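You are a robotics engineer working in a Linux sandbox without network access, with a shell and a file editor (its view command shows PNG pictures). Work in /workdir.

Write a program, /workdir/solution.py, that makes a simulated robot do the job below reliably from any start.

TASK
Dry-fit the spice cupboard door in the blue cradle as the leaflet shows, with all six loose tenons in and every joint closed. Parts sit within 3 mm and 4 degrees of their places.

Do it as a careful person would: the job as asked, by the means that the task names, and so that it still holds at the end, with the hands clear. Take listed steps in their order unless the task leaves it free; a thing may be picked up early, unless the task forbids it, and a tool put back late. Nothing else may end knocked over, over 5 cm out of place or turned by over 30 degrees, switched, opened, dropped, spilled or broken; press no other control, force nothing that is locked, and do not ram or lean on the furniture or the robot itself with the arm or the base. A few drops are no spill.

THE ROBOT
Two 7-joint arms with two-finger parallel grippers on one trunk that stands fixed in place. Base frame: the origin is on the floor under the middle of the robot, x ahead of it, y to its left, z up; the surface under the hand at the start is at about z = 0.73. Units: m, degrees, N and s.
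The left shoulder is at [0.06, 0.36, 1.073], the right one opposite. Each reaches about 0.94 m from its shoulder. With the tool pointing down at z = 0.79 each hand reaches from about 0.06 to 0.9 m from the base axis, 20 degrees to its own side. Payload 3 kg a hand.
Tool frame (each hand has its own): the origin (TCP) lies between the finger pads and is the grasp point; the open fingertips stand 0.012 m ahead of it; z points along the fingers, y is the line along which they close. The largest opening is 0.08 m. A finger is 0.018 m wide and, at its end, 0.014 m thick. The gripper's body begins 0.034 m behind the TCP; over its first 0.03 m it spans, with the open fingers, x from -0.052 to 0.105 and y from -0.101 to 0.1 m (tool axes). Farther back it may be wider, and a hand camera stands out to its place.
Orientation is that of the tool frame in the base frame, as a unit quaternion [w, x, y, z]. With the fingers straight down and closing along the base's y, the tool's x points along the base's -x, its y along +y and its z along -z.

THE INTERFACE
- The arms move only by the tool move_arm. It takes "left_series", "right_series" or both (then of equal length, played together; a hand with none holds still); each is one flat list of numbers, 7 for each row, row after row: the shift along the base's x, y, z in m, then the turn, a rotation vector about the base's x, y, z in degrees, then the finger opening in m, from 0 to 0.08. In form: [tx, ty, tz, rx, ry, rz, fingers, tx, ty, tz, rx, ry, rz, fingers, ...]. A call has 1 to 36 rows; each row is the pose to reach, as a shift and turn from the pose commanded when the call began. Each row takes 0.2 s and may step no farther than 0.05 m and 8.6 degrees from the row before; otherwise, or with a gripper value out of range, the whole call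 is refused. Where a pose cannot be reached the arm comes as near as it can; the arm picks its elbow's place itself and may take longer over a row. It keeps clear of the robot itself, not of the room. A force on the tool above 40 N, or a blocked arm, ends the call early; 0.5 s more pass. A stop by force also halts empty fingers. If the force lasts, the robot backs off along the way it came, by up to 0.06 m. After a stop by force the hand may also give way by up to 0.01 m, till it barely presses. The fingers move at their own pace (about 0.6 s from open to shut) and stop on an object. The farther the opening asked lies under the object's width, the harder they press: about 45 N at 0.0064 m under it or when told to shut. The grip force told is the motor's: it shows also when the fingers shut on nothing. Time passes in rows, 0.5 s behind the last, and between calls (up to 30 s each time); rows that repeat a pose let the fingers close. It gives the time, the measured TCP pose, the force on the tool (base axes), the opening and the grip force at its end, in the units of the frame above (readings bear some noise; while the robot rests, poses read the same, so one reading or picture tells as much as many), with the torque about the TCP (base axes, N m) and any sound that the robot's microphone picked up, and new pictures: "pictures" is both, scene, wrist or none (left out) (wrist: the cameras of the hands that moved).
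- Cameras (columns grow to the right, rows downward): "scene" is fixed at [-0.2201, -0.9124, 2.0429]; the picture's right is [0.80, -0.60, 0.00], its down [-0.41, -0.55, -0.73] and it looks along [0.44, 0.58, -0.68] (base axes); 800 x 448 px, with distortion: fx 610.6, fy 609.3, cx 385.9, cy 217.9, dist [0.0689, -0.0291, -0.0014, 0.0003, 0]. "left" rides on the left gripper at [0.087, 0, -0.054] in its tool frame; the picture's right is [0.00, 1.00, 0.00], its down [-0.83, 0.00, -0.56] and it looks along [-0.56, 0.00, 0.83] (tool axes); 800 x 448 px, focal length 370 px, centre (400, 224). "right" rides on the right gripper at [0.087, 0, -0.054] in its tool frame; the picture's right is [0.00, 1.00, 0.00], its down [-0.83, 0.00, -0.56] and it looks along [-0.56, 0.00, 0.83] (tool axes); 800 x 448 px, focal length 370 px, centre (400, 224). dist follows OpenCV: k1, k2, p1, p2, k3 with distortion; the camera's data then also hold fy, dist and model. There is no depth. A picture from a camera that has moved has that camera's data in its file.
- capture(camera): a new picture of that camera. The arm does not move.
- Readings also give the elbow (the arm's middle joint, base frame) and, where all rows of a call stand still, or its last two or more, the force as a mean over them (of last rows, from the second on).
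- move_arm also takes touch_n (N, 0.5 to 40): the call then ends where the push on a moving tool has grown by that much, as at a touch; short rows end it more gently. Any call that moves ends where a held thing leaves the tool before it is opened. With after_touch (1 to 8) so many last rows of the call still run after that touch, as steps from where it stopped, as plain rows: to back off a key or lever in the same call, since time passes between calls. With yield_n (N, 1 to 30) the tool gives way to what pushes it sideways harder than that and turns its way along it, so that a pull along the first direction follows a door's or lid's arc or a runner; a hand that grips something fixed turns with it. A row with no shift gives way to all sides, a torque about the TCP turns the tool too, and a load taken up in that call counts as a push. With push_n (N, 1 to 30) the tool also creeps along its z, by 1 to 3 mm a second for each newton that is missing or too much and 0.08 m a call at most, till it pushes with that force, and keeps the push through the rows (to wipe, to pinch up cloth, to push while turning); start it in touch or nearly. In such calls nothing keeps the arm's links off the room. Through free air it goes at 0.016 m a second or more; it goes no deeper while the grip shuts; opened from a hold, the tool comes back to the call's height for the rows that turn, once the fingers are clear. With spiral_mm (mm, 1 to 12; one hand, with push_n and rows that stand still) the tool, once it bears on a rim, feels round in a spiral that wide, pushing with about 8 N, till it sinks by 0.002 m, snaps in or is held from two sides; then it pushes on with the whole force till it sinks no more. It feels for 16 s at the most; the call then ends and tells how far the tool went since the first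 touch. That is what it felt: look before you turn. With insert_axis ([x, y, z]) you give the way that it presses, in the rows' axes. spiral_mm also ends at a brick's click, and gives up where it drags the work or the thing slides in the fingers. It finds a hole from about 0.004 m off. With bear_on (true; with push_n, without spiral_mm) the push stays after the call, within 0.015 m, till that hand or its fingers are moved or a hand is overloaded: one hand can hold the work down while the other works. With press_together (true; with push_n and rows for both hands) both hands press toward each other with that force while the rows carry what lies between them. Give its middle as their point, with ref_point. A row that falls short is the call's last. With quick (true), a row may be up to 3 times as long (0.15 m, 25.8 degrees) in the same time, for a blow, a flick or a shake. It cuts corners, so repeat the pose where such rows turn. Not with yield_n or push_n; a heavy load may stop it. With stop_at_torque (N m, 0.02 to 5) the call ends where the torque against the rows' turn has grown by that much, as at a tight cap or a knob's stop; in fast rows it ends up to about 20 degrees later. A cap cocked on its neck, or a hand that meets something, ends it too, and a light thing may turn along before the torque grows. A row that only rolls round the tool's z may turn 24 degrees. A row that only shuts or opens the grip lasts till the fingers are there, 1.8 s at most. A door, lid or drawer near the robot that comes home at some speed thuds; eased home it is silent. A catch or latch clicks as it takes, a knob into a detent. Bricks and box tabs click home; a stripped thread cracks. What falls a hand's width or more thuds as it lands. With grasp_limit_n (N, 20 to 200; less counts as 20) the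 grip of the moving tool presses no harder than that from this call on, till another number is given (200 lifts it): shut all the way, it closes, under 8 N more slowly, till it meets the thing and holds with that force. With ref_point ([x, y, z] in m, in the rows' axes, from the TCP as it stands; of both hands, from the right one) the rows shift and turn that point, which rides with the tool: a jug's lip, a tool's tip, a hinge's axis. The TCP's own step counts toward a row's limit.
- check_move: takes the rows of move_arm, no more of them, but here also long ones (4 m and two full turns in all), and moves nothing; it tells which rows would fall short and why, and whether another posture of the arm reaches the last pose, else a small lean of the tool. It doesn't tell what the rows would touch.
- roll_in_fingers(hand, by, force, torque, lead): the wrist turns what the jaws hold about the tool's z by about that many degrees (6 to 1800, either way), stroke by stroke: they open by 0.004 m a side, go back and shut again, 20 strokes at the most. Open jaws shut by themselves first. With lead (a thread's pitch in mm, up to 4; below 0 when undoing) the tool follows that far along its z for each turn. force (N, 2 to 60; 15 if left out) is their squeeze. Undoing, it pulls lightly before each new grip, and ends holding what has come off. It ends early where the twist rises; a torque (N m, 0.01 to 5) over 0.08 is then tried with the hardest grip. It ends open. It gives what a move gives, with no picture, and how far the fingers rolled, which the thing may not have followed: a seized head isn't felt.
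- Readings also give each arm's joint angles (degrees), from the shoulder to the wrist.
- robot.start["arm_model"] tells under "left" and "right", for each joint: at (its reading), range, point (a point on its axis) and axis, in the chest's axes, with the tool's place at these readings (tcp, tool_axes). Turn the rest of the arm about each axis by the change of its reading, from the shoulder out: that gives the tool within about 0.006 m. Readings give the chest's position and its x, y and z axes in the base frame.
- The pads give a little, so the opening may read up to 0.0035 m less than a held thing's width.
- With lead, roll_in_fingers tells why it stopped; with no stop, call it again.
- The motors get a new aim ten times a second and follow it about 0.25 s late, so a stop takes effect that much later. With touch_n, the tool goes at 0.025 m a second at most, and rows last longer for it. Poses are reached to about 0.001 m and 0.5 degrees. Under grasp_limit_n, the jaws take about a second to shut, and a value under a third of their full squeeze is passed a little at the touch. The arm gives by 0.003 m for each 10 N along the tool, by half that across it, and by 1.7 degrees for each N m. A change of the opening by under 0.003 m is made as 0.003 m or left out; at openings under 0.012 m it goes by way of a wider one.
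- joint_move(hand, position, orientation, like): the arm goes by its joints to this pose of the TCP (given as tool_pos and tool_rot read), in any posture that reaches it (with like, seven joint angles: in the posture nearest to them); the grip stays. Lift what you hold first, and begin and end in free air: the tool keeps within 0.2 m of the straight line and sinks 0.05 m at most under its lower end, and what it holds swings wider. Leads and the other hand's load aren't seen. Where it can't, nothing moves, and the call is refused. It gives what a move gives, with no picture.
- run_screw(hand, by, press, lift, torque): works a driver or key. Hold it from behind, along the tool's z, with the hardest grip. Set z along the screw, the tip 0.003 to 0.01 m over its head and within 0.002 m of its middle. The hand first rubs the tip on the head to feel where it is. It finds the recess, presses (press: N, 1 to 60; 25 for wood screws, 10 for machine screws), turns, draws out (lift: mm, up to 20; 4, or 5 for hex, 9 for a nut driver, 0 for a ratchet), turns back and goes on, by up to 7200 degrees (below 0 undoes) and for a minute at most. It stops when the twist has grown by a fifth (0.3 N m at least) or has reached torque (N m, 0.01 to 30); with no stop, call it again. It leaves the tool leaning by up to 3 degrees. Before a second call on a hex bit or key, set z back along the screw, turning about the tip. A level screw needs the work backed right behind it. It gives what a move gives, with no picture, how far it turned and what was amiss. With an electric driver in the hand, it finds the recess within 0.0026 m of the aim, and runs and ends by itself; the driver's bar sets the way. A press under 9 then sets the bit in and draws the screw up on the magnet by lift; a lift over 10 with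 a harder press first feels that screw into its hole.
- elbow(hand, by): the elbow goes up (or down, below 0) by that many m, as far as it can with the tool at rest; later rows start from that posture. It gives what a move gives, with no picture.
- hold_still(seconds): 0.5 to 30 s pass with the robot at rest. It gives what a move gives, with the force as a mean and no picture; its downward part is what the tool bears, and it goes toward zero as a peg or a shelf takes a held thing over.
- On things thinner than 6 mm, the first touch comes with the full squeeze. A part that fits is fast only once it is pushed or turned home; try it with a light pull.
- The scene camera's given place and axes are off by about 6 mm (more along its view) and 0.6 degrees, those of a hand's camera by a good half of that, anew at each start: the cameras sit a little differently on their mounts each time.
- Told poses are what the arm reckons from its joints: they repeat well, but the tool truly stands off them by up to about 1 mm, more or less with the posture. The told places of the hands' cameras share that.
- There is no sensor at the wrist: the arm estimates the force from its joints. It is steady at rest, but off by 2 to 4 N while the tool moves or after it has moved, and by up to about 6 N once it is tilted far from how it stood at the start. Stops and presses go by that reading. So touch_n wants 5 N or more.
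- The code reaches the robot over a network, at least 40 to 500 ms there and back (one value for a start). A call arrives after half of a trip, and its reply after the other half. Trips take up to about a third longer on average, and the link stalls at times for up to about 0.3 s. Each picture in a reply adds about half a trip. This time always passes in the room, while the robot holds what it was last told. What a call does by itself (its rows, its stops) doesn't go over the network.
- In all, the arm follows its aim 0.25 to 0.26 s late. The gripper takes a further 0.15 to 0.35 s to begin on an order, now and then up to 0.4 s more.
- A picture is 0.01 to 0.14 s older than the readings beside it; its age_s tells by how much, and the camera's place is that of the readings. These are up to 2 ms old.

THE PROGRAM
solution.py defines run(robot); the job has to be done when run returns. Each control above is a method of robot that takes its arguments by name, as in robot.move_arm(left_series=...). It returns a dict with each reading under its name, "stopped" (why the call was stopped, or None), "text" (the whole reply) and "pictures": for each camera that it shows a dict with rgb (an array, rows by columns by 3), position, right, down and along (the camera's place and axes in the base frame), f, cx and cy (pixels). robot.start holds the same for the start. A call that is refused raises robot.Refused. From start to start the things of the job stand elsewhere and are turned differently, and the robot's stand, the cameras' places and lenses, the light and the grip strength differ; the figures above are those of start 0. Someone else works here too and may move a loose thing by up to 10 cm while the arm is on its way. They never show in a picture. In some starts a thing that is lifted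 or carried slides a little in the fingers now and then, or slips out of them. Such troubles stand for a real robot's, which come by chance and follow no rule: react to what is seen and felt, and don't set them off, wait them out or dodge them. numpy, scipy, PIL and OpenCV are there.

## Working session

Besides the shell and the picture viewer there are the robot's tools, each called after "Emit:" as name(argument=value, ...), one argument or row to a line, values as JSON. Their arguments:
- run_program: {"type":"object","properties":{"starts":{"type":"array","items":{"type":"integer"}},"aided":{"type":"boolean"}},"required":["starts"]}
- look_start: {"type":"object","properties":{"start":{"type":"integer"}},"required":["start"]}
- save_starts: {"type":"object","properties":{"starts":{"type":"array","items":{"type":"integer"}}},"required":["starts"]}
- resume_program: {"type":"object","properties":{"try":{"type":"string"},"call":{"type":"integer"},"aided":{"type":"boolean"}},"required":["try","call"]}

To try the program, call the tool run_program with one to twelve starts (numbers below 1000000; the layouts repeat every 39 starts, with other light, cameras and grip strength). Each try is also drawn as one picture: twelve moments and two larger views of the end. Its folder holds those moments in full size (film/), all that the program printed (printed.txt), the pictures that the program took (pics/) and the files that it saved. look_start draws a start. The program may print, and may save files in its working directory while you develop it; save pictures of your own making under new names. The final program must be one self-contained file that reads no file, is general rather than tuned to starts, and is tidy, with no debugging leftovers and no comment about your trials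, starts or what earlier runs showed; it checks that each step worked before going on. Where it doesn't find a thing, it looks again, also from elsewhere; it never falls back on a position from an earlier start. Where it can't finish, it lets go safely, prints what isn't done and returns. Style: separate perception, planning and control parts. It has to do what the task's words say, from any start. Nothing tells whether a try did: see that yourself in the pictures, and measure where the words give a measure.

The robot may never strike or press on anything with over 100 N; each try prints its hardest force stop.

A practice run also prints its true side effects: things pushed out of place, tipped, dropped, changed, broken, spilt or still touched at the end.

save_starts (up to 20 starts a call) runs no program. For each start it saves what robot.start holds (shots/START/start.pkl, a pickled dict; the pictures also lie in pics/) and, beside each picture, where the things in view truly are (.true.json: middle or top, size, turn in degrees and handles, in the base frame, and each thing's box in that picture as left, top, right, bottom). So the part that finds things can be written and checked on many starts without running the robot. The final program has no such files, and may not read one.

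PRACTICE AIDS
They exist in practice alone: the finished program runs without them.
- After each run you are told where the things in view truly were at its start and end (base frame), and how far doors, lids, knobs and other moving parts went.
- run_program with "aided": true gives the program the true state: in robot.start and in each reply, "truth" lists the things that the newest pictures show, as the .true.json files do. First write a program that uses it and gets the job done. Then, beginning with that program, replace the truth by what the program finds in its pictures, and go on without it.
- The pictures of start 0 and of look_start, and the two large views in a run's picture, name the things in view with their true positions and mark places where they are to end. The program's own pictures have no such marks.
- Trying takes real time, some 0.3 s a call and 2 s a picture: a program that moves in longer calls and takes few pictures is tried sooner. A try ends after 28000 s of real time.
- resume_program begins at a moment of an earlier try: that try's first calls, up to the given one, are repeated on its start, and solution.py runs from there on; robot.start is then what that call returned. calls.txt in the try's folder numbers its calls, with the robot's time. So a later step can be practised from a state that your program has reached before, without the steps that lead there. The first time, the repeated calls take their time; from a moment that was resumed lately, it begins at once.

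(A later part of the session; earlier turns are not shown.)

View /workdir/v/a.png

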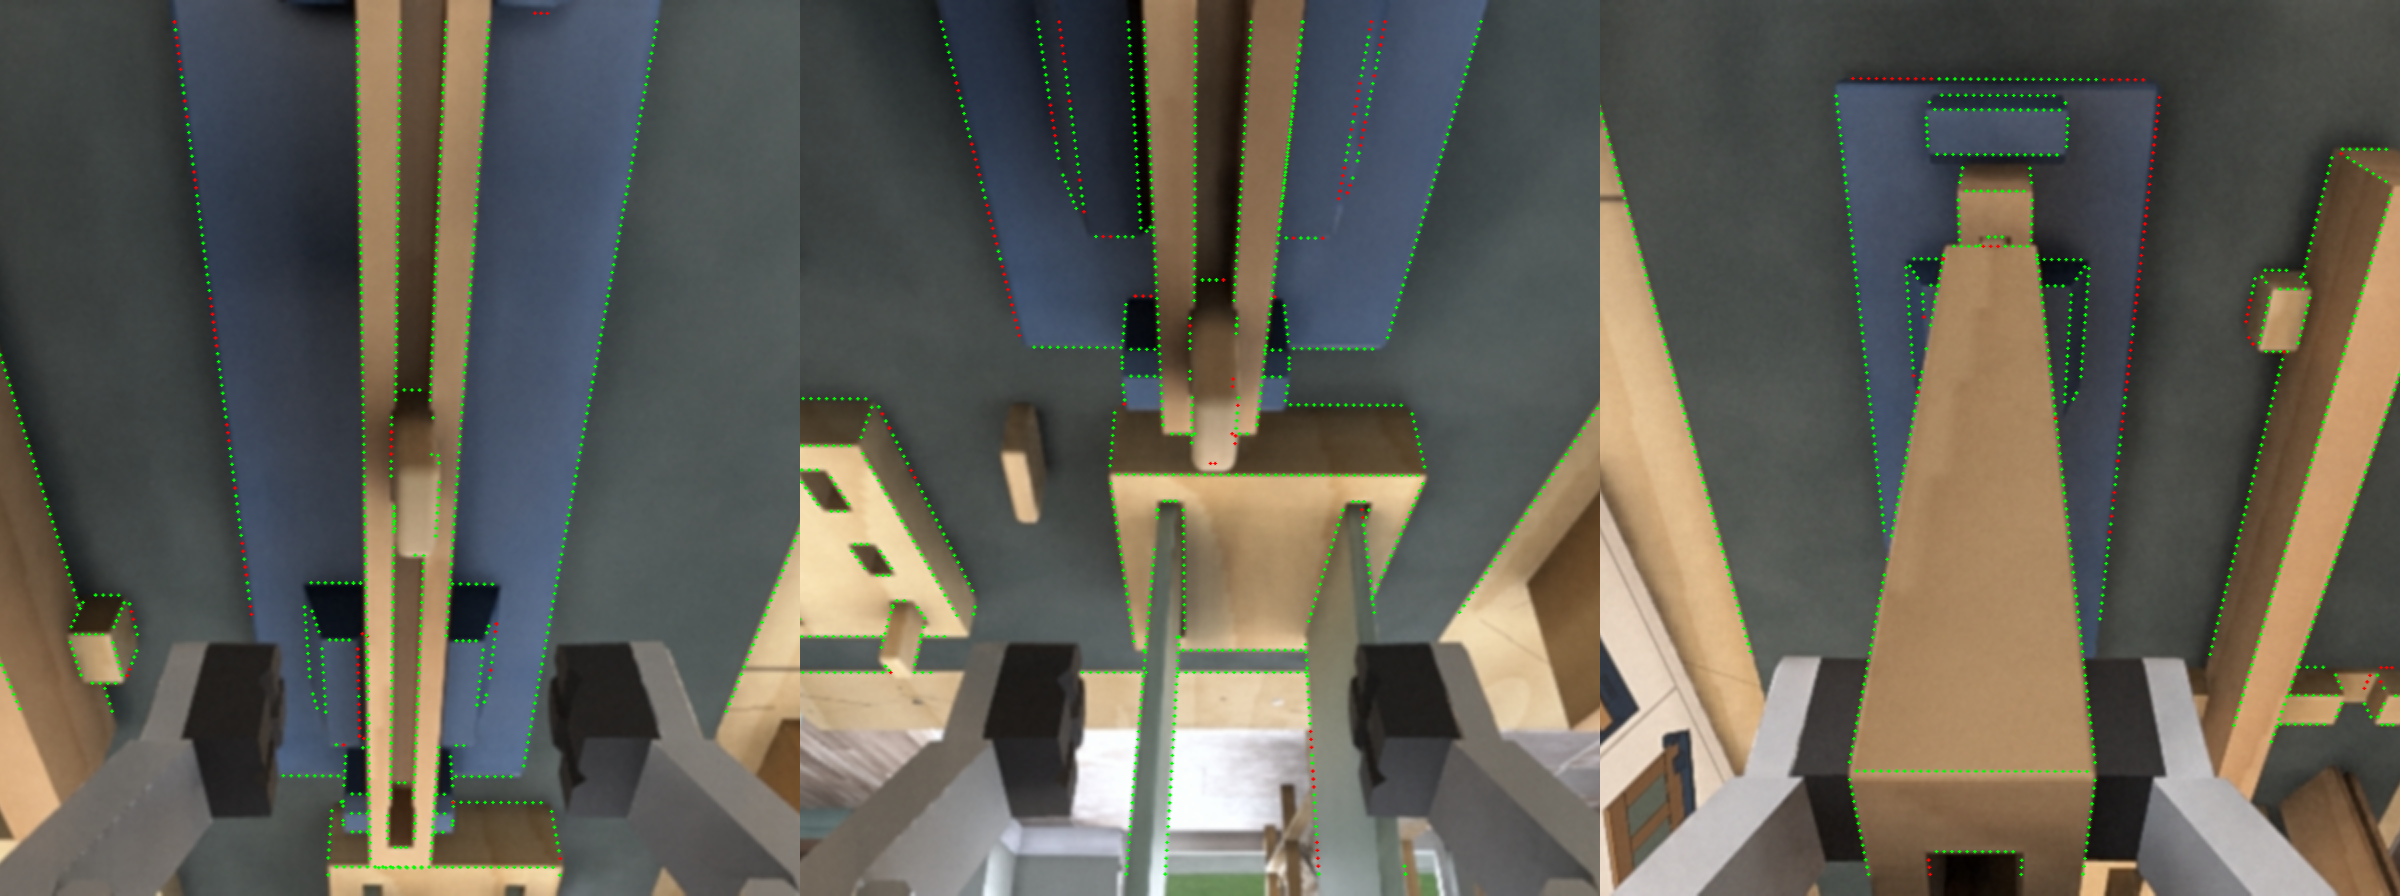

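```bash
cd /workdir && wc -l src/*.py && cat src/a_geometry.py src/b_kit.py
```

```text
  138 src/a_geometry.py
   92 src/b_kit.py
  292 src/c_fit.py
  200 src/d_find.py
  337 src/e_plan.py
  136 src/f_arm.py
  227 src/g_job.py
 1422 total
"""Dry-fit the spice cupboard door in the blue cradle, in the order of the leaflet.

The file has four parts: geometry (shapes of the kit), perception (fitting those
shapes to the hand cameras' pictures), planning (grasps, reach, clearance) and
control (arm moves and the job itself).

Poses of things are kept in the kit frame: origin on the board under the middle
of the cradle, x away from the robot, y along the cradle to the left, z up.
Lengths are in m, angles in degrees unless a name says otherwise.
"""
import itertools

import cv2
import numpy as np
from scipy.spatial import cKDTree
from scipy.spatial.transform import Rotation

# =============================================================================
# Geometry
# =============================================================================

MM = 0.001
DEG = np.pi / 180
X, Y, Z = np.eye(3)


def rotation(rotvec):
    return Rotation.from_rotvec(np.array(rotvec, float)).as_matrix()


def rotvec_of(matrix):
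    return Rotation.from_matrix(matrix).as_rotvec()


def turn(axis, degrees):
    return rotation(axis * degrees * DEG)


def unit(v):
    return v / np.maximum(np.linalg.norm(v, axis=-1, keepdims=True), 1e-12)


class Pose:
    """A rigid transform; `a @ b` chains two of them and `a(points)` maps points."""

    def __init__(self, t=(0, 0, 0), R=None):
        self.t = np.array(t, float)
        self.R = np.eye(3) if R is None else np.array(R, float)

    def __matmul__(self, other):
        return Pose(self.R @ other.t + self.t, self.R @ other.R)

    def __call__(self, points):
        return np.asarray(points) @ self.R.T + self.t

    @property
    def inv(self):
        return Pose(-self.R.T @ self.t, self.R.T)

    @property
    def yaw(self):
        return np.arctan2(self.R[1, 0], self.R[0, 0]) / DEG

    @property
    def lean(self):
        """Angle between this pose's z axis and the vertical."""
        return np.arccos(np.clip(self.R[2, 2], -1, 1)) / DEG

    def shifted(self, by):
        return Pose(self.t + by, self.R)

    def nudged(self, step):
        """Moved by a shift and a turn (radians), both in its own axes."""
        return self @ Pose(step[:3], rotation(step[3:]))

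    def step_to(self, other):
        rel = self.inv @ other
        return np.r_[rel.t, rotvec_of(rel.R)]


def upright(x, y, z, yaw=0.0):
    return Pose((x, y, z), turn(Z, yaw))


class Shape:
    """Straight edges (to match pictures) and solid boxes (for hiding and clearance).

    An edge holds its two ends, the normals of the two faces that meet there and
    its rounding radius. The builders take millimetres.
    """

    def __init__(self):
        self.edges = np.zeros((0, 4, 3))
        self.radii = np.zeros(0)
        self.boxes = np.zeros((0, 2, 3))

    def edge(self, a, b, n1, n2, radius=0.0):
        row = [np.array(a) * MM, np.array(b) * MM, n1, n2]
        self.edges = np.concatenate([self.edges, [row]])
        self.radii = np.append(self.radii, radius * MM)

    def solid(self, xs, ys, zs):
        box = np.sort(np.array([xs, ys, zs], float), axis=1).T * MM
        self.boxes = np.concatenate([self.boxes, [box]])
        return self

    def prism(self, outline, axis, span, radius=0.0):
        """Edges of an outline, given in the two axes that follow `axis`, drawn out along it."""
        w, u, v = np.roll(np.eye(3), -axis, axis=0)
        corners = np.array([a * u + b * v for a, b in outline])
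        following = np.roll(corners, -1, axis=0)
        sense = np.sign(np.cross(corners, following).sum(axis=0) @ w)
        normals = unit(np.cross(following - corners, w)) * sense
        low, high = sorted(span)
        for i, (a, b) in enumerate(zip(corners, following)):
            self.edge(a + low * w, b + low * w, normals[i], -w, radius)
            self.edge(a + high * w, b + high * w, normals[i], w, radius)
            if np.cross(normals[i - 1], normals[i]) @ w * sense > 0:
                self.edge(a + low * w, a + high * w, normals[i - 1], normals[i], radius)
        return self

    def block(self, xs, ys, zs, radius=0.0):
        (x0, x1), (y0, y1), span = [(min(s) + radius, max(s) - radius) for s in (xs, ys, zs)]
        self.prism([(x0, y0), (x1, y0), (x1, y1), (x0, y1)], 2, span, radius)
        return self.solid(*[(min(s) + radius / 2, max(s) - radius / 2) for s in (xs, ys, zs)])

    def line(self, a, b, z):
        """An edge drawn on a level face: the top face if z is above zero, else the bottom."""
        up = Z * np.sign(z)
        self.edge((*a, z), (*b, z), up, up)

    def mouth(self, x, y, size_x, size_y, z):
        """The rim of a rectangular pocket."""
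        corners = [(x + i * size_x / 2, y + j * size_y / 2) for i, j in ((-1, -1), (1, -1), (1, 1), (-1, 1))]
        for a, b in zip(corners, corners[1:] + corners[:1]):
            self.line(a, b, z)
        return self



SIZES = {kind: np.array(size) * MM for kind, size in {
    "bottom stile": (330, 20, 45), "top stile": (330, 20, 45),
    "end rail": (48, 20, 125), "twin rail": (48, 20, 125),
    "tenon": (22, 8, 40), "panel": (104, 6, 138)}.items()}
RAILS = ("end rail", "twin rail")
JOINTS = (141, 0, -141)
MORTISE_LENGTH, MORTISE_WIDTH, GROOVE_WIDTH, GROOVE_DEPTH = 23, 8.5, 7, 8
BOARD_X, BOARD_Y, BOARD_THICKNESS = (-250, 130), (-460, 460), 9
TENON_POCKETS = list(itertools.product((-180, -125), (-245, -292, -339)))
PANEL_SLOTS = [(-10, -290), (50, -290)]
STILE_NOTCHES = (-190, -120)
RACK_FLOOR = 4
TABLE_HEIGHT = 0.73


def kit_shape():
    """The board with the cradle and the racks that are fixed on it."""
    kit = Shape().block((-50, 50), (-185, 185), (0, 12), 1)
    for end in (-1, 1):
        for side in (-1, 1):
            cheek = [(12, side * 10.7), (31, side * 10.7), (36, side * 13.4), (36, side * 24), (12, side * 32)]
            kit.prism(cheek, 1, (end * 80, end * 130)).solid((side * 10.7, side * 25), (end * 80, end * 130), (12, 33))
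        stop = [(end * y, z) for y, z in ((166, 12), (166, 31), (170, 36), (182, 36), (182, 12))]
        kit.prism(stop, 0, (-20, 20)).solid((-20, 20), (end * 166, end * 182), (12, 33))
        for xs in ((-215, -201), (-179, -131), (-109, -95)):
            kit.block(xs, (end * 98, end * 122), (0, 18))
    kit.block((-170, 10), (230, 310), (0, 32))
    for x in (-15, -80, -145):
        kit.mouth(x, 270, 22.4, 50.4, 32)
    kit.block((-28, 68), (-358, -222), (0, 28))
    for x, y in PANEL_SLOTS:
        kit.mouth(x, y, 8.4, 107, 28)
    kit.block((-200, -105), (-364, -220), (0, 19))
    for x, y in TENON_POCKETS:
        kit.mouth(x, y, 10.4, 24.4, 19)
    kit.mouth(np.mean(BOARD_X), 0, np.ptp(BOARD_X), np.ptp(BOARD_Y), 0.01)
    return kit.solid(BOARD_X, BOARD_Y, (-BOARD_THICKNESS, 0))


def stile_shape(groove_face):
    """A stile with its groove and mortises on top (1) or underneath (-1)."""
    top, floor = 22.5 * groove_face, (22.5 - GROOVE_DEPTH) * groove_face
    long, wide, groove = MORTISE_LENGTH / 2, MORTISE_WIDTH / 2, GROOVE_WIDTH / 2
    stile = Shape().prism([(-165, -10), (165, -10), (165, 10), (-165, 10)], 2, (-22.5, 22.5))
    stile.solid((-165, 165), (-10, 10), (-top, floor))
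    for side in (-1, 1):
        stile.solid((-165, 165), (side * groove, side * 10), (floor, top))
        stile.solid((side * (JOINTS[0] + long), side * 165), (-10, 10), (floor, top))
        stile.line((side * (JOINTS[0] + long), -wide), (side * (JOINTS[0] + long), wide), top)
        for joint in JOINTS:
            stile.line((joint - long, side * wide), (joint + long, side * wide), top)
        for x in (long, JOINTS[0] - long):
            stile.line((side * x, -groove), (side * x, groove), floor)
        for end in (-1, 1):
            stile.line((end * long, side * groove), (end * (JOINTS[0] - long), side * groove), top)
    return stile


def rail_shape(grooved):
    """A rail with a mortise in each end and a groove in the edges listed (1 for +x, -1 for -x)."""
    rail, outline, groove, floor = Shape(), [], GROOVE_WIDTH / 2, 24 - GROOVE_DEPTH
    for side in (1, -1):
        notch = [(24, -groove), (floor, -groove), (floor, groove), (24, groove)] if side in grooved else []
        outline += [(side * x, side * y) for x, y in [(24, -10), *notch, (24, 10)]]
        rail.solid((-24, 24), (side * groove, side * 10), (-62.5, 62.5))
        rail.mouth(0, 0, MORTISE_LENGTH, MORTISE_WIDTH, side * 62.5)
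    rail.solid((-floor if -1 in grooved else -24, floor), (-10, 10), (-62.5, 62.5))
    return rail.prism(outline, 2, (-62.5, 62.5))


def fingertip_shape():
    """The lines that a hand camera sees on its own fully open fingers, in the tool frame."""
    lines = [((41.5, 10.1), (52, 10.1)), ((41, -4.9), (49, -4.9)), ((49.1, 10.1), (49.1, -4.9)), ((53.9, 6), (54, -6))]
    fingertips = Shape()
    for side, line in itertools.product((-1, 1), lines):
        fingertips.edge(*[(8.75, side * y, z) for y, z in line], X, X)
    return fingertips


SHAPES = {
    "kit": kit_shape(), "fingertips": fingertip_shape(),
    "bottom stile": stile_shape(1), "top stile": stile_shape(-1),
    "end rail": rail_shape((1,)), "twin rail": rail_shape((1, -1)),
    "tenon": Shape().block((-11, 11), (-4, 4), (-20, 20), 2.2),
    "panel": Shape().block((-52, 52), (-3, 3), (-69, 69), 2)}


def standing(kind, x, y, floor, yaw=90.0):
    """The pose of a part that stands on a floor; millimetres."""
    return upright(x * MM, y * MM, floor * MM + SIZES[kind][2] / 2, yaw)
```

```bash
cd /workdir && cat src/c_fit.py src/d_find.py
```

```text
# =============================================================================
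# Perception
# =============================================================================

class Body:
    """A shape at a pose: in the kit frame, or in the tool frame of `holder`.

    `play` tells how far, in its own axes, it may have strayed from that pose.
    """

    def __init__(self, kind, pose, play=None, holder=None):
        self.kind, self.shape = kind, SHAPES[kind]
        self.pose, self.play, self.holder = pose, play, holder


def finger_shape(gap):
    """Generous solids around both fingers, in the tool frame."""
    shape, half = Shape(), gap / MM / 2
    for side in (-1, 1):
        shape.solid((-10.5, 10.5), (side * (half + 0.8), side * (half + 17)), (-10, 14))
        shape.solid((-13, 13), (side * (half + 5), side * (half + 32)), (-40, -4))
    return shape


class Calibration:
    """What is known of one arm: its camera's true mount and where it sees the kit."""

    def __init__(self, told_mount):
        self.told_mount = told_mount
        self.start_from(Pose((0, 0, TABLE_HEIGHT + BOARD_THICKNESS * MM)))

    def start_from(self, kit):
        self.mount, self.kit = self.told_mount, kit
        self.doubt()

    def doubt(self):
        self.covariance = np.diag(np.r_[spread((3, 3, 4), 0.4), spread((8, 8, 3), (0.2, 0.2, 1.5))] ** 2)


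def spread(shift_mm, turn_deg):
    """Standard deviations of the six freedoms of a pose."""
    return np.r_[np.ones(3) * shift_mm * MM, np.ones(3) * turn_deg * DEG]


ARM_ERROR = spread(0.7, 0.12)
FIXED = spread(0.001, 0.001)


class View:
    """A hand camera's picture, with the estimate of where the tool truly was."""

    def __init__(self, picture, hand, told, gap, calibration):
        self.hand, self.told, self.calibration = hand, told, calibration
        self.fingers = finger_shape(gap)
        self.image = cv2.GaussianBlur(np.asarray(picture["rgb"], np.float32), (0, 0), 0.7)
        self.height, self.width = self.image.shape[:2]
        self.focal = picture["f"]
        self.centre = np.array([picture["cx"], picture["cy"]]) - 0.5
        self.arm_error = Pose()

    @property
    def tool(self):
        return self.calibration.kit.inv @ self.told @ self.arm_error

    @property
    def camera(self):
        return self.tool @ self.calibration.mount

    @property
    def frame(self):
        """Maps kit poses to the arm's own readings, as they hold near this view."""
        return self.told @ self.tool.inv

    def to_camera(self, body):
        return (self.calibration.mount if body.holder else self.camera).inv @ body.pose

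    def pixels(self, points):
        return points[..., :2] / np.maximum(points[..., 2:], 1e-3) * self.focal + self.centre

    def colours(self, pixels):
        """Colours at an array of pixel positions of shape (rows, columns, 2)."""
        return cv2.remap(self.image, pixels.astype(np.float32), None, cv2.INTER_LINEAR)

    def open_area(self):
        """A mask of the picture that is 1 but for its border and the fingers."""
        mask = np.pad(np.ones((self.height - 8, self.width - 8), np.float32), 4)
        for box in self.fingers.boxes:
            corners = self.calibration.mount.inv(list(itertools.product(*box.T)))
            cv2.fillConvexPoly(mask, cv2.convexHull(self.pixels(corners).astype(np.int32)), 0)
        return mask


def camera_pose(picture):
    axes = np.array([picture["right"], picture["down"], picture["along"]]).T
    return Pose(picture["position"], Rotation.from_matrix(axes).as_matrix())


def hidden(points, pose, boxes, slack=0.25 * MM):
    """Which points (camera frame) lie behind or inside boxes that stand at `pose`."""
    origin = pose.inv.t
    rays = points @ pose.R
    rays = np.where(np.abs(rays) < 1e-9, 1e-9, rays)[:, None]
    a, b = (boxes[:, 0] + slack - origin) / rays, (boxes[:, 1] - slack - origin) / rays
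    enter, leave = np.minimum(a, b).max(-1), np.maximum(a, b).min(-1)
    return ((enter < leave) & (enter < 1) & (leave > 0)).any(-1)


def edge_points(view, body, pitch):
    """Points along the edges of a body that face the camera; rounded edges count only in outline.

    Returns the points and their edges' directions in the body's frame, and the edges' numbers.
    """
    pose = view.to_camera(body)
    edges, radii = body.shape.edges, body.shape.radii
    eye = pose.inv.t
    along = unit(edges[:, 1] - edges[:, 0])
    sight = eye - edges[:, 0]
    front = (edges[:, 2:] * sight[:, None]).sum(-1) > 0
    shown = front.any(1) & ((radii == 0) | ~front.all(1))
    outward = unit(np.cross(along, sight))
    outward *= (np.sign((outward * edges[:, 2:].sum(1)).sum(-1)) * radii)[:, None]
    a, b = pose(edges[:, 0] + outward), pose(edges[:, 1] + outward)

    wide, high = (view.centre - 6) / view.focal
    walls = np.array([[1, 0, wide], [-1, 0, wide], [0, 1, high], [0, -1, high]])
    da, db = a @ walls.T, b @ walls.T
    cut = da / np.where(np.abs(da - db) < 1e-12, 1e-12, da - db)
    first, last = np.where(da < 0, cut, 0).max(1), np.where(db < 0, cut, 1).min(1)
    shown &= ~((da < 0) & (db < 0)).any(1) & (first < last)
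    a, b = a + (b - a) * first[:, None], a + (b - a) * last[:, None]
    length = np.linalg.norm(view.pixels(a) - view.pixels(b), axis=1)
    counts = np.where(shown & (length > 6), np.ceil((length - 5) / pitch), 0).astype(int)

    number = np.repeat(np.arange(len(edges)), counts)
    rank = np.arange(counts.sum()) - np.repeat(np.cumsum(counts) - counts, counts)
    a, b, length = a[number], b[number], length[number]
    s = ((2.5 + (length - 5) * (rank + 0.5) / counts[number]) / length)[:, None]
    s = s * a[:, 2:] / (s * a[:, 2:] + (1 - s) * b[:, 2:])
    return pose.inv(a + (b - a) * s), along[number], number


def image_normals(points, directions):
    """Unit normals, in the picture, of lines through camera-frame points."""
    return unit(np.cross(points, directions)[..., :2])


class Samples:
    """The edge points of some bodies that a view should show, with the image edges near them."""

    def __init__(self, view, bodies, others=(), pitch=4.0):
        self.view, self.bodies = view, list(bodies)
        found = [edge_points(view, body, pitch) for body in self.bodies]
        self.local, self.along, self.edge = (np.concatenate(column) for column in zip(*found))
        self.owner = np.concatenate([np.full(len(f[0]), i) for i, f in enumerate(found)])
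        points = self.points()
        clear = ~hidden(points, view.calibration.mount.inv, view.fingers.boxes)
        clear |= np.array([body.kind == "fingertips" for body in self.bodies])[self.owner]
        for body in dict.fromkeys([*self.bodies, *others]):
            clear &= ~hidden(points, view.to_camera(body), body.shape.boxes)
        self.keep(clear)
        self.keep(~self.crowded(pitch))

    def keep(self, chosen):
        self.local, self.along = self.local[chosen], self.along[chosen]
        self.edge, self.owner = self.edge[chosen], self.owner[chosen]
        points, directions = self.points(), self.along.copy()
        for i, body in enumerate(self.bodies):
            directions[self.owner == i] = self.along[self.owner == i] @ self.view.to_camera(body).R.T
        self.pixels, self.normals = self.view.pixels(points), image_normals(points, directions)

    def points(self):
        points = np.zeros_like(self.local)
        for i, body in enumerate(self.bodies):
            points[self.owner == i] = self.view.to_camera(body)(self.local[self.owner == i])
        return points

    def crowded(self, pitch):
        """Points with another, parallel edge so near that the two blur into one."""
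        i, j = cKDTree(self.pixels).query_pairs(pitch + 1, output_type="ndarray").T
        apart = np.abs(((self.pixels[i] - self.pixels[j]) * self.normals[i]).sum(1))
        parallel = np.abs((self.normals[i] * self.normals[j]).sum(1)) > 0.9
        close = parallel & (apart > 0.5) & (apart < 2.8)
        return np.isin(np.arange(len(self.local)), np.r_[i[close], j[close]])

    def search(self, reach):
        """Find the image edges within `reach` pixels of each point, across its edge."""
        offsets = np.arange(-reach - 2, reach + 2.1, 0.5)
        line = self.pixels[:, None] + offsets[:, None] * self.normals[:, None]
        tangent = (self.normals[:, ::-1] * (1, -1))[:, None]
        profile = sum(self.view.colours(line + k * tangent) for k in (-1.5, -0.5, 0.5, 1.5)) / 4
        slope = np.linalg.norm(profile[:, 3:] - profile[:, :-3], axis=-1)
        offsets = (offsets[3:] + offsets[:-3]) / 2
        level = (profile[:, 3:] + profile[:, :-3]).mean(-1) / 2
        before, here, after = slope[:, :-2], slope[:, 1:-1], slope[:, 2:]
        strongest = cv2.dilate(slope, np.ones((1, 15), np.uint8))[:, 1:-1]
        peak = (here >= before) & (here > after) & (here > 0.35 * strongest) & (here > 5)
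        relative = here / (level[:, 1:-1] + 25)
        self.strength = np.where(peak, relative ** 2 / (relative ** 2 + 0.1 ** 2), 0)
        bend = np.minimum(before - 2 * here + after, -1e-6)
        self.found = offsets[1:-1] + 0.25 * np.clip((before - after) / bend, -1, 1)

    def match(self, blur):
        """Each point's distance to its image edge, in pixels, and the trust in that match."""
        moved = ((self.view.pixels(self.points()) - self.pixels) * self.normals).sum(1)
        misses = self.found - moved[:, None]
        weights = self.strength * np.exp(-0.5 * (misses / blur) ** 2)
        total = weights.sum(1)
        return (weights * misses).sum(1) / (total + 1e-9), total / (total + 0.08)

    def jacobian(self, points, frame):
        """Pixel motion across the edges per nudge of a frame (given in camera axes) that carries them."""
        pull = np.c_[self.normals, -(self.normals * points[:, :2]).sum(1) / points[:, 2]]
        pull *= self.view.focal / points[:, 2:]
        return np.c_[pull @ frame.R, np.cross(points - frame.t, pull) @ frame.R]

    def weights(self):
        """Points of one edge err together, so a long edge counts for less than its points."""
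        _, group, size = np.unique(self.owner * 1000 + self.edge, return_inverse=True, return_counts=True)
        return 1 / (0.5 ** 2 + 0.12 ** 2 * size[group])


class Evidence:
    """How many edge points of a body should show, and how many of them do."""

    def __init__(self, points=0, agreeing=0):
        self.points, self.agreeing = int(points), int(agreeing)

    def __add__(self, other):
        return Evidence(self.points + other.points, self.agreeing + other.agreeing)

    @property
    def share(self):
        return self.agreeing / max(self.points, 1)

    @property
    def weight(self):
        return self.agreeing - 0.5 * self.points

    @property
    def confirms(self):
        return self.points >= 12 and self.share >= 0.55

    @property
    def denies(self):
        return self.points >= 30 and self.share < 0.35


def fit_view(view, bodies, loose, others=(), arm_error=ARM_ERROR, calibrate=False, blur=2.5):
    """Adjust the view and the `loose` bodies (body: spread) till their edges match the picture.

    `others` only hide edges. With `calibrate`, the camera's mount and the kit's place are
    adjusted as well. Returns the Evidence for each body.
    """
    cal = view.calibration
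    unknown = [(view, "arm_error")] + [(body, "pose") for body in loose]
    variance = np.concatenate([arm_error, *loose.values()]) ** 2
    information = np.diag(1 / variance)
    if calibrate:
        unknown += [(cal, "mount"), (cal, "kit")]
        information = np.pad(information, (0, 12))
        information[-12:, -12:] = np.linalg.inv(cal.covariance)
    priors = [getattr(*slot) for slot in unknown]

    for schedule in (np.geomspace(blur, 1.2, 7), np.geomspace(1.2, 0.6, 5)):
        samples = Samples(view, bodies, others)
        if len(samples.local) < 4:
            return {body: Evidence() for body in bodies}
        samples.search(np.ceil(2.5 * schedule[0]))
        standing = np.array([not body.holder for body in bodies])[samples.owner, None]
        for width in schedule:
            points = samples.points()
            columns = [-samples.jacobian(points, cal.mount.inv) * standing]
            columns += [samples.jacobian(points, view.to_camera(body)) * (samples.owner == bodies.index(body))[:, None]
                        for body in loose]
            if calibrate:
                columns += [-samples.jacobian(points, Pose()), samples.jacobian(points, view.camera.inv) * standing]
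            J = np.hstack(columns)
            misses, trust = samples.match(width)
            weighted = J.T * trust * samples.weights()
            drift = np.concatenate([prior.step_to(getattr(*slot)) for prior, slot in zip(priors, unknown)])
            covariance = np.linalg.inv(weighted @ J + information)
            step = covariance @ (weighted @ misses - information @ drift)
            for slot, part in zip(unknown, step.reshape(-1, 6)):
                setattr(*slot, getattr(*slot).nudged(part))
    if calibrate:
        cal.covariance = covariance[-12:, -12:]

    misses, trust = samples.match(0.8)
    agree = (trust > 0.5) & (np.abs(misses) < 1.0)
    return {body: Evidence((samples.owner == i).sum(), agree[samples.owner == i].sum())
            for i, body in enumerate(bodies)}


class Window:
    """A level rectangle of the kit frame, cut into square cells; rows run along y."""

    def __init__(self, xs, ys, cell):
        self.cell = cell
        self.xy = np.stack(np.meshgrid(np.arange(*xs, cell), np.arange(*ys, cell)), axis=-1).astype(np.float32)

    def edge_field(self, views, height):
        """The direction of picture edges at that height (as a doubled angle), averaged over the views."""
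        points = np.dstack([self.xy, np.full(self.xy.shape[:2], height)])
        total, seen = np.zeros(self.xy.shape, np.float32), np.zeros(self.xy.shape[:2], np.float32)
        for view in views:
            local = view.camera.inv(points)
            pixels = view.pixels(local).astype(np.float32)
            shown = cv2.remap(view.open_area(), pixels, None, cv2.INTER_NEAREST) * (local[..., 2] > 0.03)
            gy, gx = np.gradient(np.log(view.colours(pixels) + 20), axis=(0, 1))
            xx, yy, xy = (gx * gx).sum(-1), (gy * gy).sum(-1), (gx * gy).sum(-1)
            total += np.dstack([xx - yy, 2 * xy]) * (shown / (xx + yy + 0.1 ** 2))[..., None]
            seen += shown
        return cv2.GaussianBlur(total / np.maximum(seen, 1)[..., None], (0, 0), 0.8)


def level_outline(shape, pose, cell):
    """Points and direction angles along a shape's upper, level edges, grouped by height."""
    levels = {}
    for (a, b, *normals), radius in zip(shape.edges, shape.radii):
        a, b, normals = pose(a), pose(b), np.array(normals) @ pose.R.T
        if abs(a[2] - b[2]) < 0.1 * MM and normals[:, 2].max() > 0.99:
            count = int(np.ceil(np.linalg.norm(b - a) / cell))
            points = a + np.outer((np.arange(count) + 0.5) / count, b - a) + 0.7 * radius * normals.sum(0)
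            angle = np.arctan2(b[1] - a[1], b[0] - a[0])
            levels.setdefault(round(points[0, 2], 3), []).extend((x, y, angle) for x, y, _ in points)
    return {height: np.array(rows) for height, rows in levels.items()}


def scan(views, shape, rest, window, yaws, count):
    """The likeliest places in a window for a shape that has the height and attitude of `rest`.

    Returns up to `count` pairs of a score (0 to 1) and a pose, best first.
    """
    levels = level_outline(shape, rest, window.cell)
    fields = {height: cv2.split(window.edge_field(views, height)) for height in levels}
    best, best_yaw = np.zeros((2, *window.xy.shape[:2]), np.float32)
    for yaw in yaws:
        score = 0
        for height, outline in levels.items():
            cells = np.rint(outline[:, :2] @ turn(Z, yaw)[:2, :2].T / window.cell).astype(int)
            half, doubled = np.abs(cells).max(0), 2 * (outline[:, 2] + yaw * DEG)
            for field, weights in zip(fields[height], (-np.cos(doubled), -np.sin(doubled))):
                kernel = np.zeros(2 * half[::-1] + 1, np.float32)
                np.add.at(kernel, tuple((cells + half).T[::-1]), weights)
                score = score + cv2.filter2D(field, -1, kernel, borderType=cv2.BORDER_CONSTANT)
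        best_yaw[score > best] = yaw
        best = np.maximum(best, score)
    best /= sum(map(len, levels.values()))
    peaks = []
    while len(peaks) < count and best.max() > 0.08:
        row, column = np.unravel_index(best.argmax(), best.shape)
        peaks.append((best[row, column], upright(*window.xy[row, column], 0, best_yaw[row, column]) @ rest))
        cv2.circle(best, (int(column), int(row)), int(12 * MM / window.cell), 0, -1)
    return peaks


def find_kit(views):
    """Where the kit is in the base frame, or None, from views that aren't calibrated yet."""
    window = Window((0.1, 1.15), (-0.8, 0.8), 4 * MM)
    peaks = scan(views, SHAPES["kit"], Pose(), window, np.arange(-30, 31, 1.5), 1)
    return views[0].calibration.kit @ peaks[0][1] if peaks and peaks[0][0] > 0.15 else None


def find_leaflet(views):
    """The pose of the leaflet's foot, or None."""
    foot = Shape()
    foot.line((0, -210), (0, 210), 0.01)
    window = Window((0.141, 0.22), (-0.16, 0.44), 2 * MM)
    peaks = scan(views, foot, Pose((0, 0, -4 * MM)), window, np.arange(-9, 9.1, 0.5), 1)
    return peaks[0][1].shifted(-5 * MM * Z) if peaks and peaks[0][0] > 0.15 else None


def groove_marks(rail, views):
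    """How clearly the top of a rail shows a groove at its +x and its -x end, from 0 to 1."""
    spots = np.array([[(end * x, y, 62.5) for x, y in ((19.5, 0), (19.5, -6.8), (19.5, 6.8), (13.7, 0))]
                      for end in (1, -1)]) * MM
    marks = []
    for view in views:
        pixels = view.pixels(view.to_camera(rail)(spots)).astype(np.float32)
        if cv2.remap(view.open_area(), pixels, None, cv2.INTER_NEAREST).all():
            colours = np.log(view.colours(pixels) + 20)
            marks.append(np.median(np.linalg.norm(colours[:, 1:] - colours[:, :1], axis=-1), axis=1))
    return np.minimum(np.array(marks) / 0.5, 1).mean(0) if marks else None


def identified(rail, views):
    """A body of the kind and facing that the views show for a rail, or None if they don't tell."""
    marks = groove_marks(rail, views)
    if marks is None or marks.max() < 0.4:
        return None
    if marks.min() > 0.4:
        return Body("twin rail", rail.pose, rail.play)
    return Body("end rail", rail.pose @ upright(0, 0, 0, 180 * marks.argmax()), rail.play)


STANDING = spread((2, 2, 0.2), (0.1, 0.05, 2))
RACKED = {"tenon": spread((0.4, 0.4, 0.1), (0.7, 0.5, 1)), "panel": spread((1, 1.5, 0.1), (1.5, 0.2, 0.5))}
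SEATED = {"bottom stile": spread((1, 0.5, 0.1), (0.3, 0.02, 0.2)), "top stile": spread((1, 0.7, 0.5), (0.5, 0.2, 0.3)),
          "tenon": spread((0.4, 0.3, 0.3), (1, 1, 1)), "panel": spread((1.5, 0.6, 0.2), (0.3, 0.1, 0.4)),
          **dict.fromkeys(RAILS, spread((0.6, 0.5, 0.2), (0.3, 0.2, 1.2)))}


class Scene:
    """The kit and its parts, as last seen."""

    def __init__(self):
        self.kit = Body("kit", Pose())
        self.parts = [Body("tenon", standing("tenon", x, y, RACK_FLOOR), RACKED["tenon"]) for x, y in TENON_POCKETS]
        self.parts += [Body("panel", standing("panel", x, y, RACK_FLOOR), RACKED["panel"]) for x, y in PANEL_SLOTS]
        self.parts += [Body(kind, standing(kind, x, 0, RACK_FLOOR), STANDING)
                       for kind, x in zip(("bottom stile", "top stile"), STILE_NOTCHES)]
        self.missing = ["end rail", "end rail", "twin rail"]
        self.leaflet = upright(BOARD_X[1] * MM + 0.012, 0.13, -BOARD_THICKNESS * MM)

    def observe(self, view, focus=()):
        """Fit the whole scene to a view; the parts in `focus` may have strayed the most."""
        loose = {part: part.play * (1 if part in focus else 0.25)
                 for part in self.parts if part.holder in (None, view.hand)}
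        return fit_view(view, [self.kit, *loose], loose)

    def calibrate(self, views):
        """Settle one arm's calibration on its survey views; returns the evidence for the kit."""
        both = [self.kit, Body("fingertips", Pose(), holder=views[0].hand)]
        for bodies, blur in (([self.kit], 6), (both, 6), (both, 2.5)):
            views[0].calibration.doubt()
            evidence = Evidence()
            for view in views:
                view.arm_error = Pose()
                evidence += fit_view(view, bodies, {}, self.parts, calibrate=True, blur=blur)[self.kit]
        for view in views:
            self.locate(view)
        return evidence

    def locate(self, view):
        """Work out from the kit alone where a view was taken."""
        view.arm_error = Pose()
        fit_view(view, [self.kit], {}, self.parts)

    def weigh(self, part, views):
        """Fit one part alone to the views that show most of it; returns the evidence for it."""
        others = [self.kit] + [other for other in self.parts if other is not part and not other.holder]
        shown = sorted(views, key=lambda view: len(Samples(view, [part], others).local))[-4:]
        for view in shown:
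            fit_view(view, [part], {part: part.play}, others, FIXED)
        return sum((fit_view(view, [part], {part: part.play * 0.25}, others, FIXED, blur=1.5)[part]
                    for view in shown), Evidence())

    def lose(self, part):
        self.parts.remove(part)
        self.missing.append(part.kind)

    def search(self, views, around=None):
        """Look in the views for the missing parts, everywhere or near a point."""
        xs, ys = (-0.38, 0.2), (-0.56, 0.56)
        if around is not None:
            xs, ys = np.add.outer(around[:2], (-0.3, 0.3))
        for family in (RAILS, ("bottom stile",), ("top stile",)):
            wanted = [kind for kind in self.missing if kind in family]
            if not wanted:
                continue
            found = [self.reading(family[-1], pose, views)
                     for pose in standing_places(family[-1], views, xs, ys, len(wanted) + 2)]
            for evidence, part in sorted(filter(None, found), key=lambda pair: -pair[0].weight):
                apart = all(np.linalg.norm((part.pose.t - other.pose.t)[:2]) > 0.018
                            for other in self.parts if not other.holder)
                if apart and part.kind in self.missing:
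                    self.missing.remove(part.kind)
                    self.parts.append(part)

    def reading(self, kind, pose, views):
        """The evidence for a part of that family at a pose and its body; None if it isn't there."""
        part = Body(kind, pose, STANDING)
        evidence = self.weigh(part, views)
        if kind in RAILS and evidence.share > 0.4:
            part = identified(part, views)
            evidence = self.weigh(part, views) if part else Evidence()
        return (evidence, part) if evidence.confirms else None


def standing_places(kind, views, xs, ys, count):
    """The likeliest poses of a part that stands on the board, on the table or in its rack."""
    length = SIZES[kind][0]
    window = Window(xs, ys, 1 * MM if length < 0.1 else 2 * MM)
    yaws = np.arange(0, 180, 4 * window.cell / length / DEG)
    peaks = []
    for floor in (0, -BOARD_THICKNESS) + (RACK_FLOOR,) * (kind not in RAILS):
        for score, pose in scan(views, SHAPES[kind], standing(kind, 0, 0, floor, 0), window, yaws, count):
            inset = min(np.ptp(span) / 2 - abs(at / MM - np.mean(span)) for at, span in zip(pose.t, (BOARD_X, BOARD_Y)))
            if inset < 0 if floor < 0 else inset > -10:
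                peaks.append((score, pose))
    return [pose for _, pose in sorted(peaks, key=lambda peak: -peak[0])[:count]]
```

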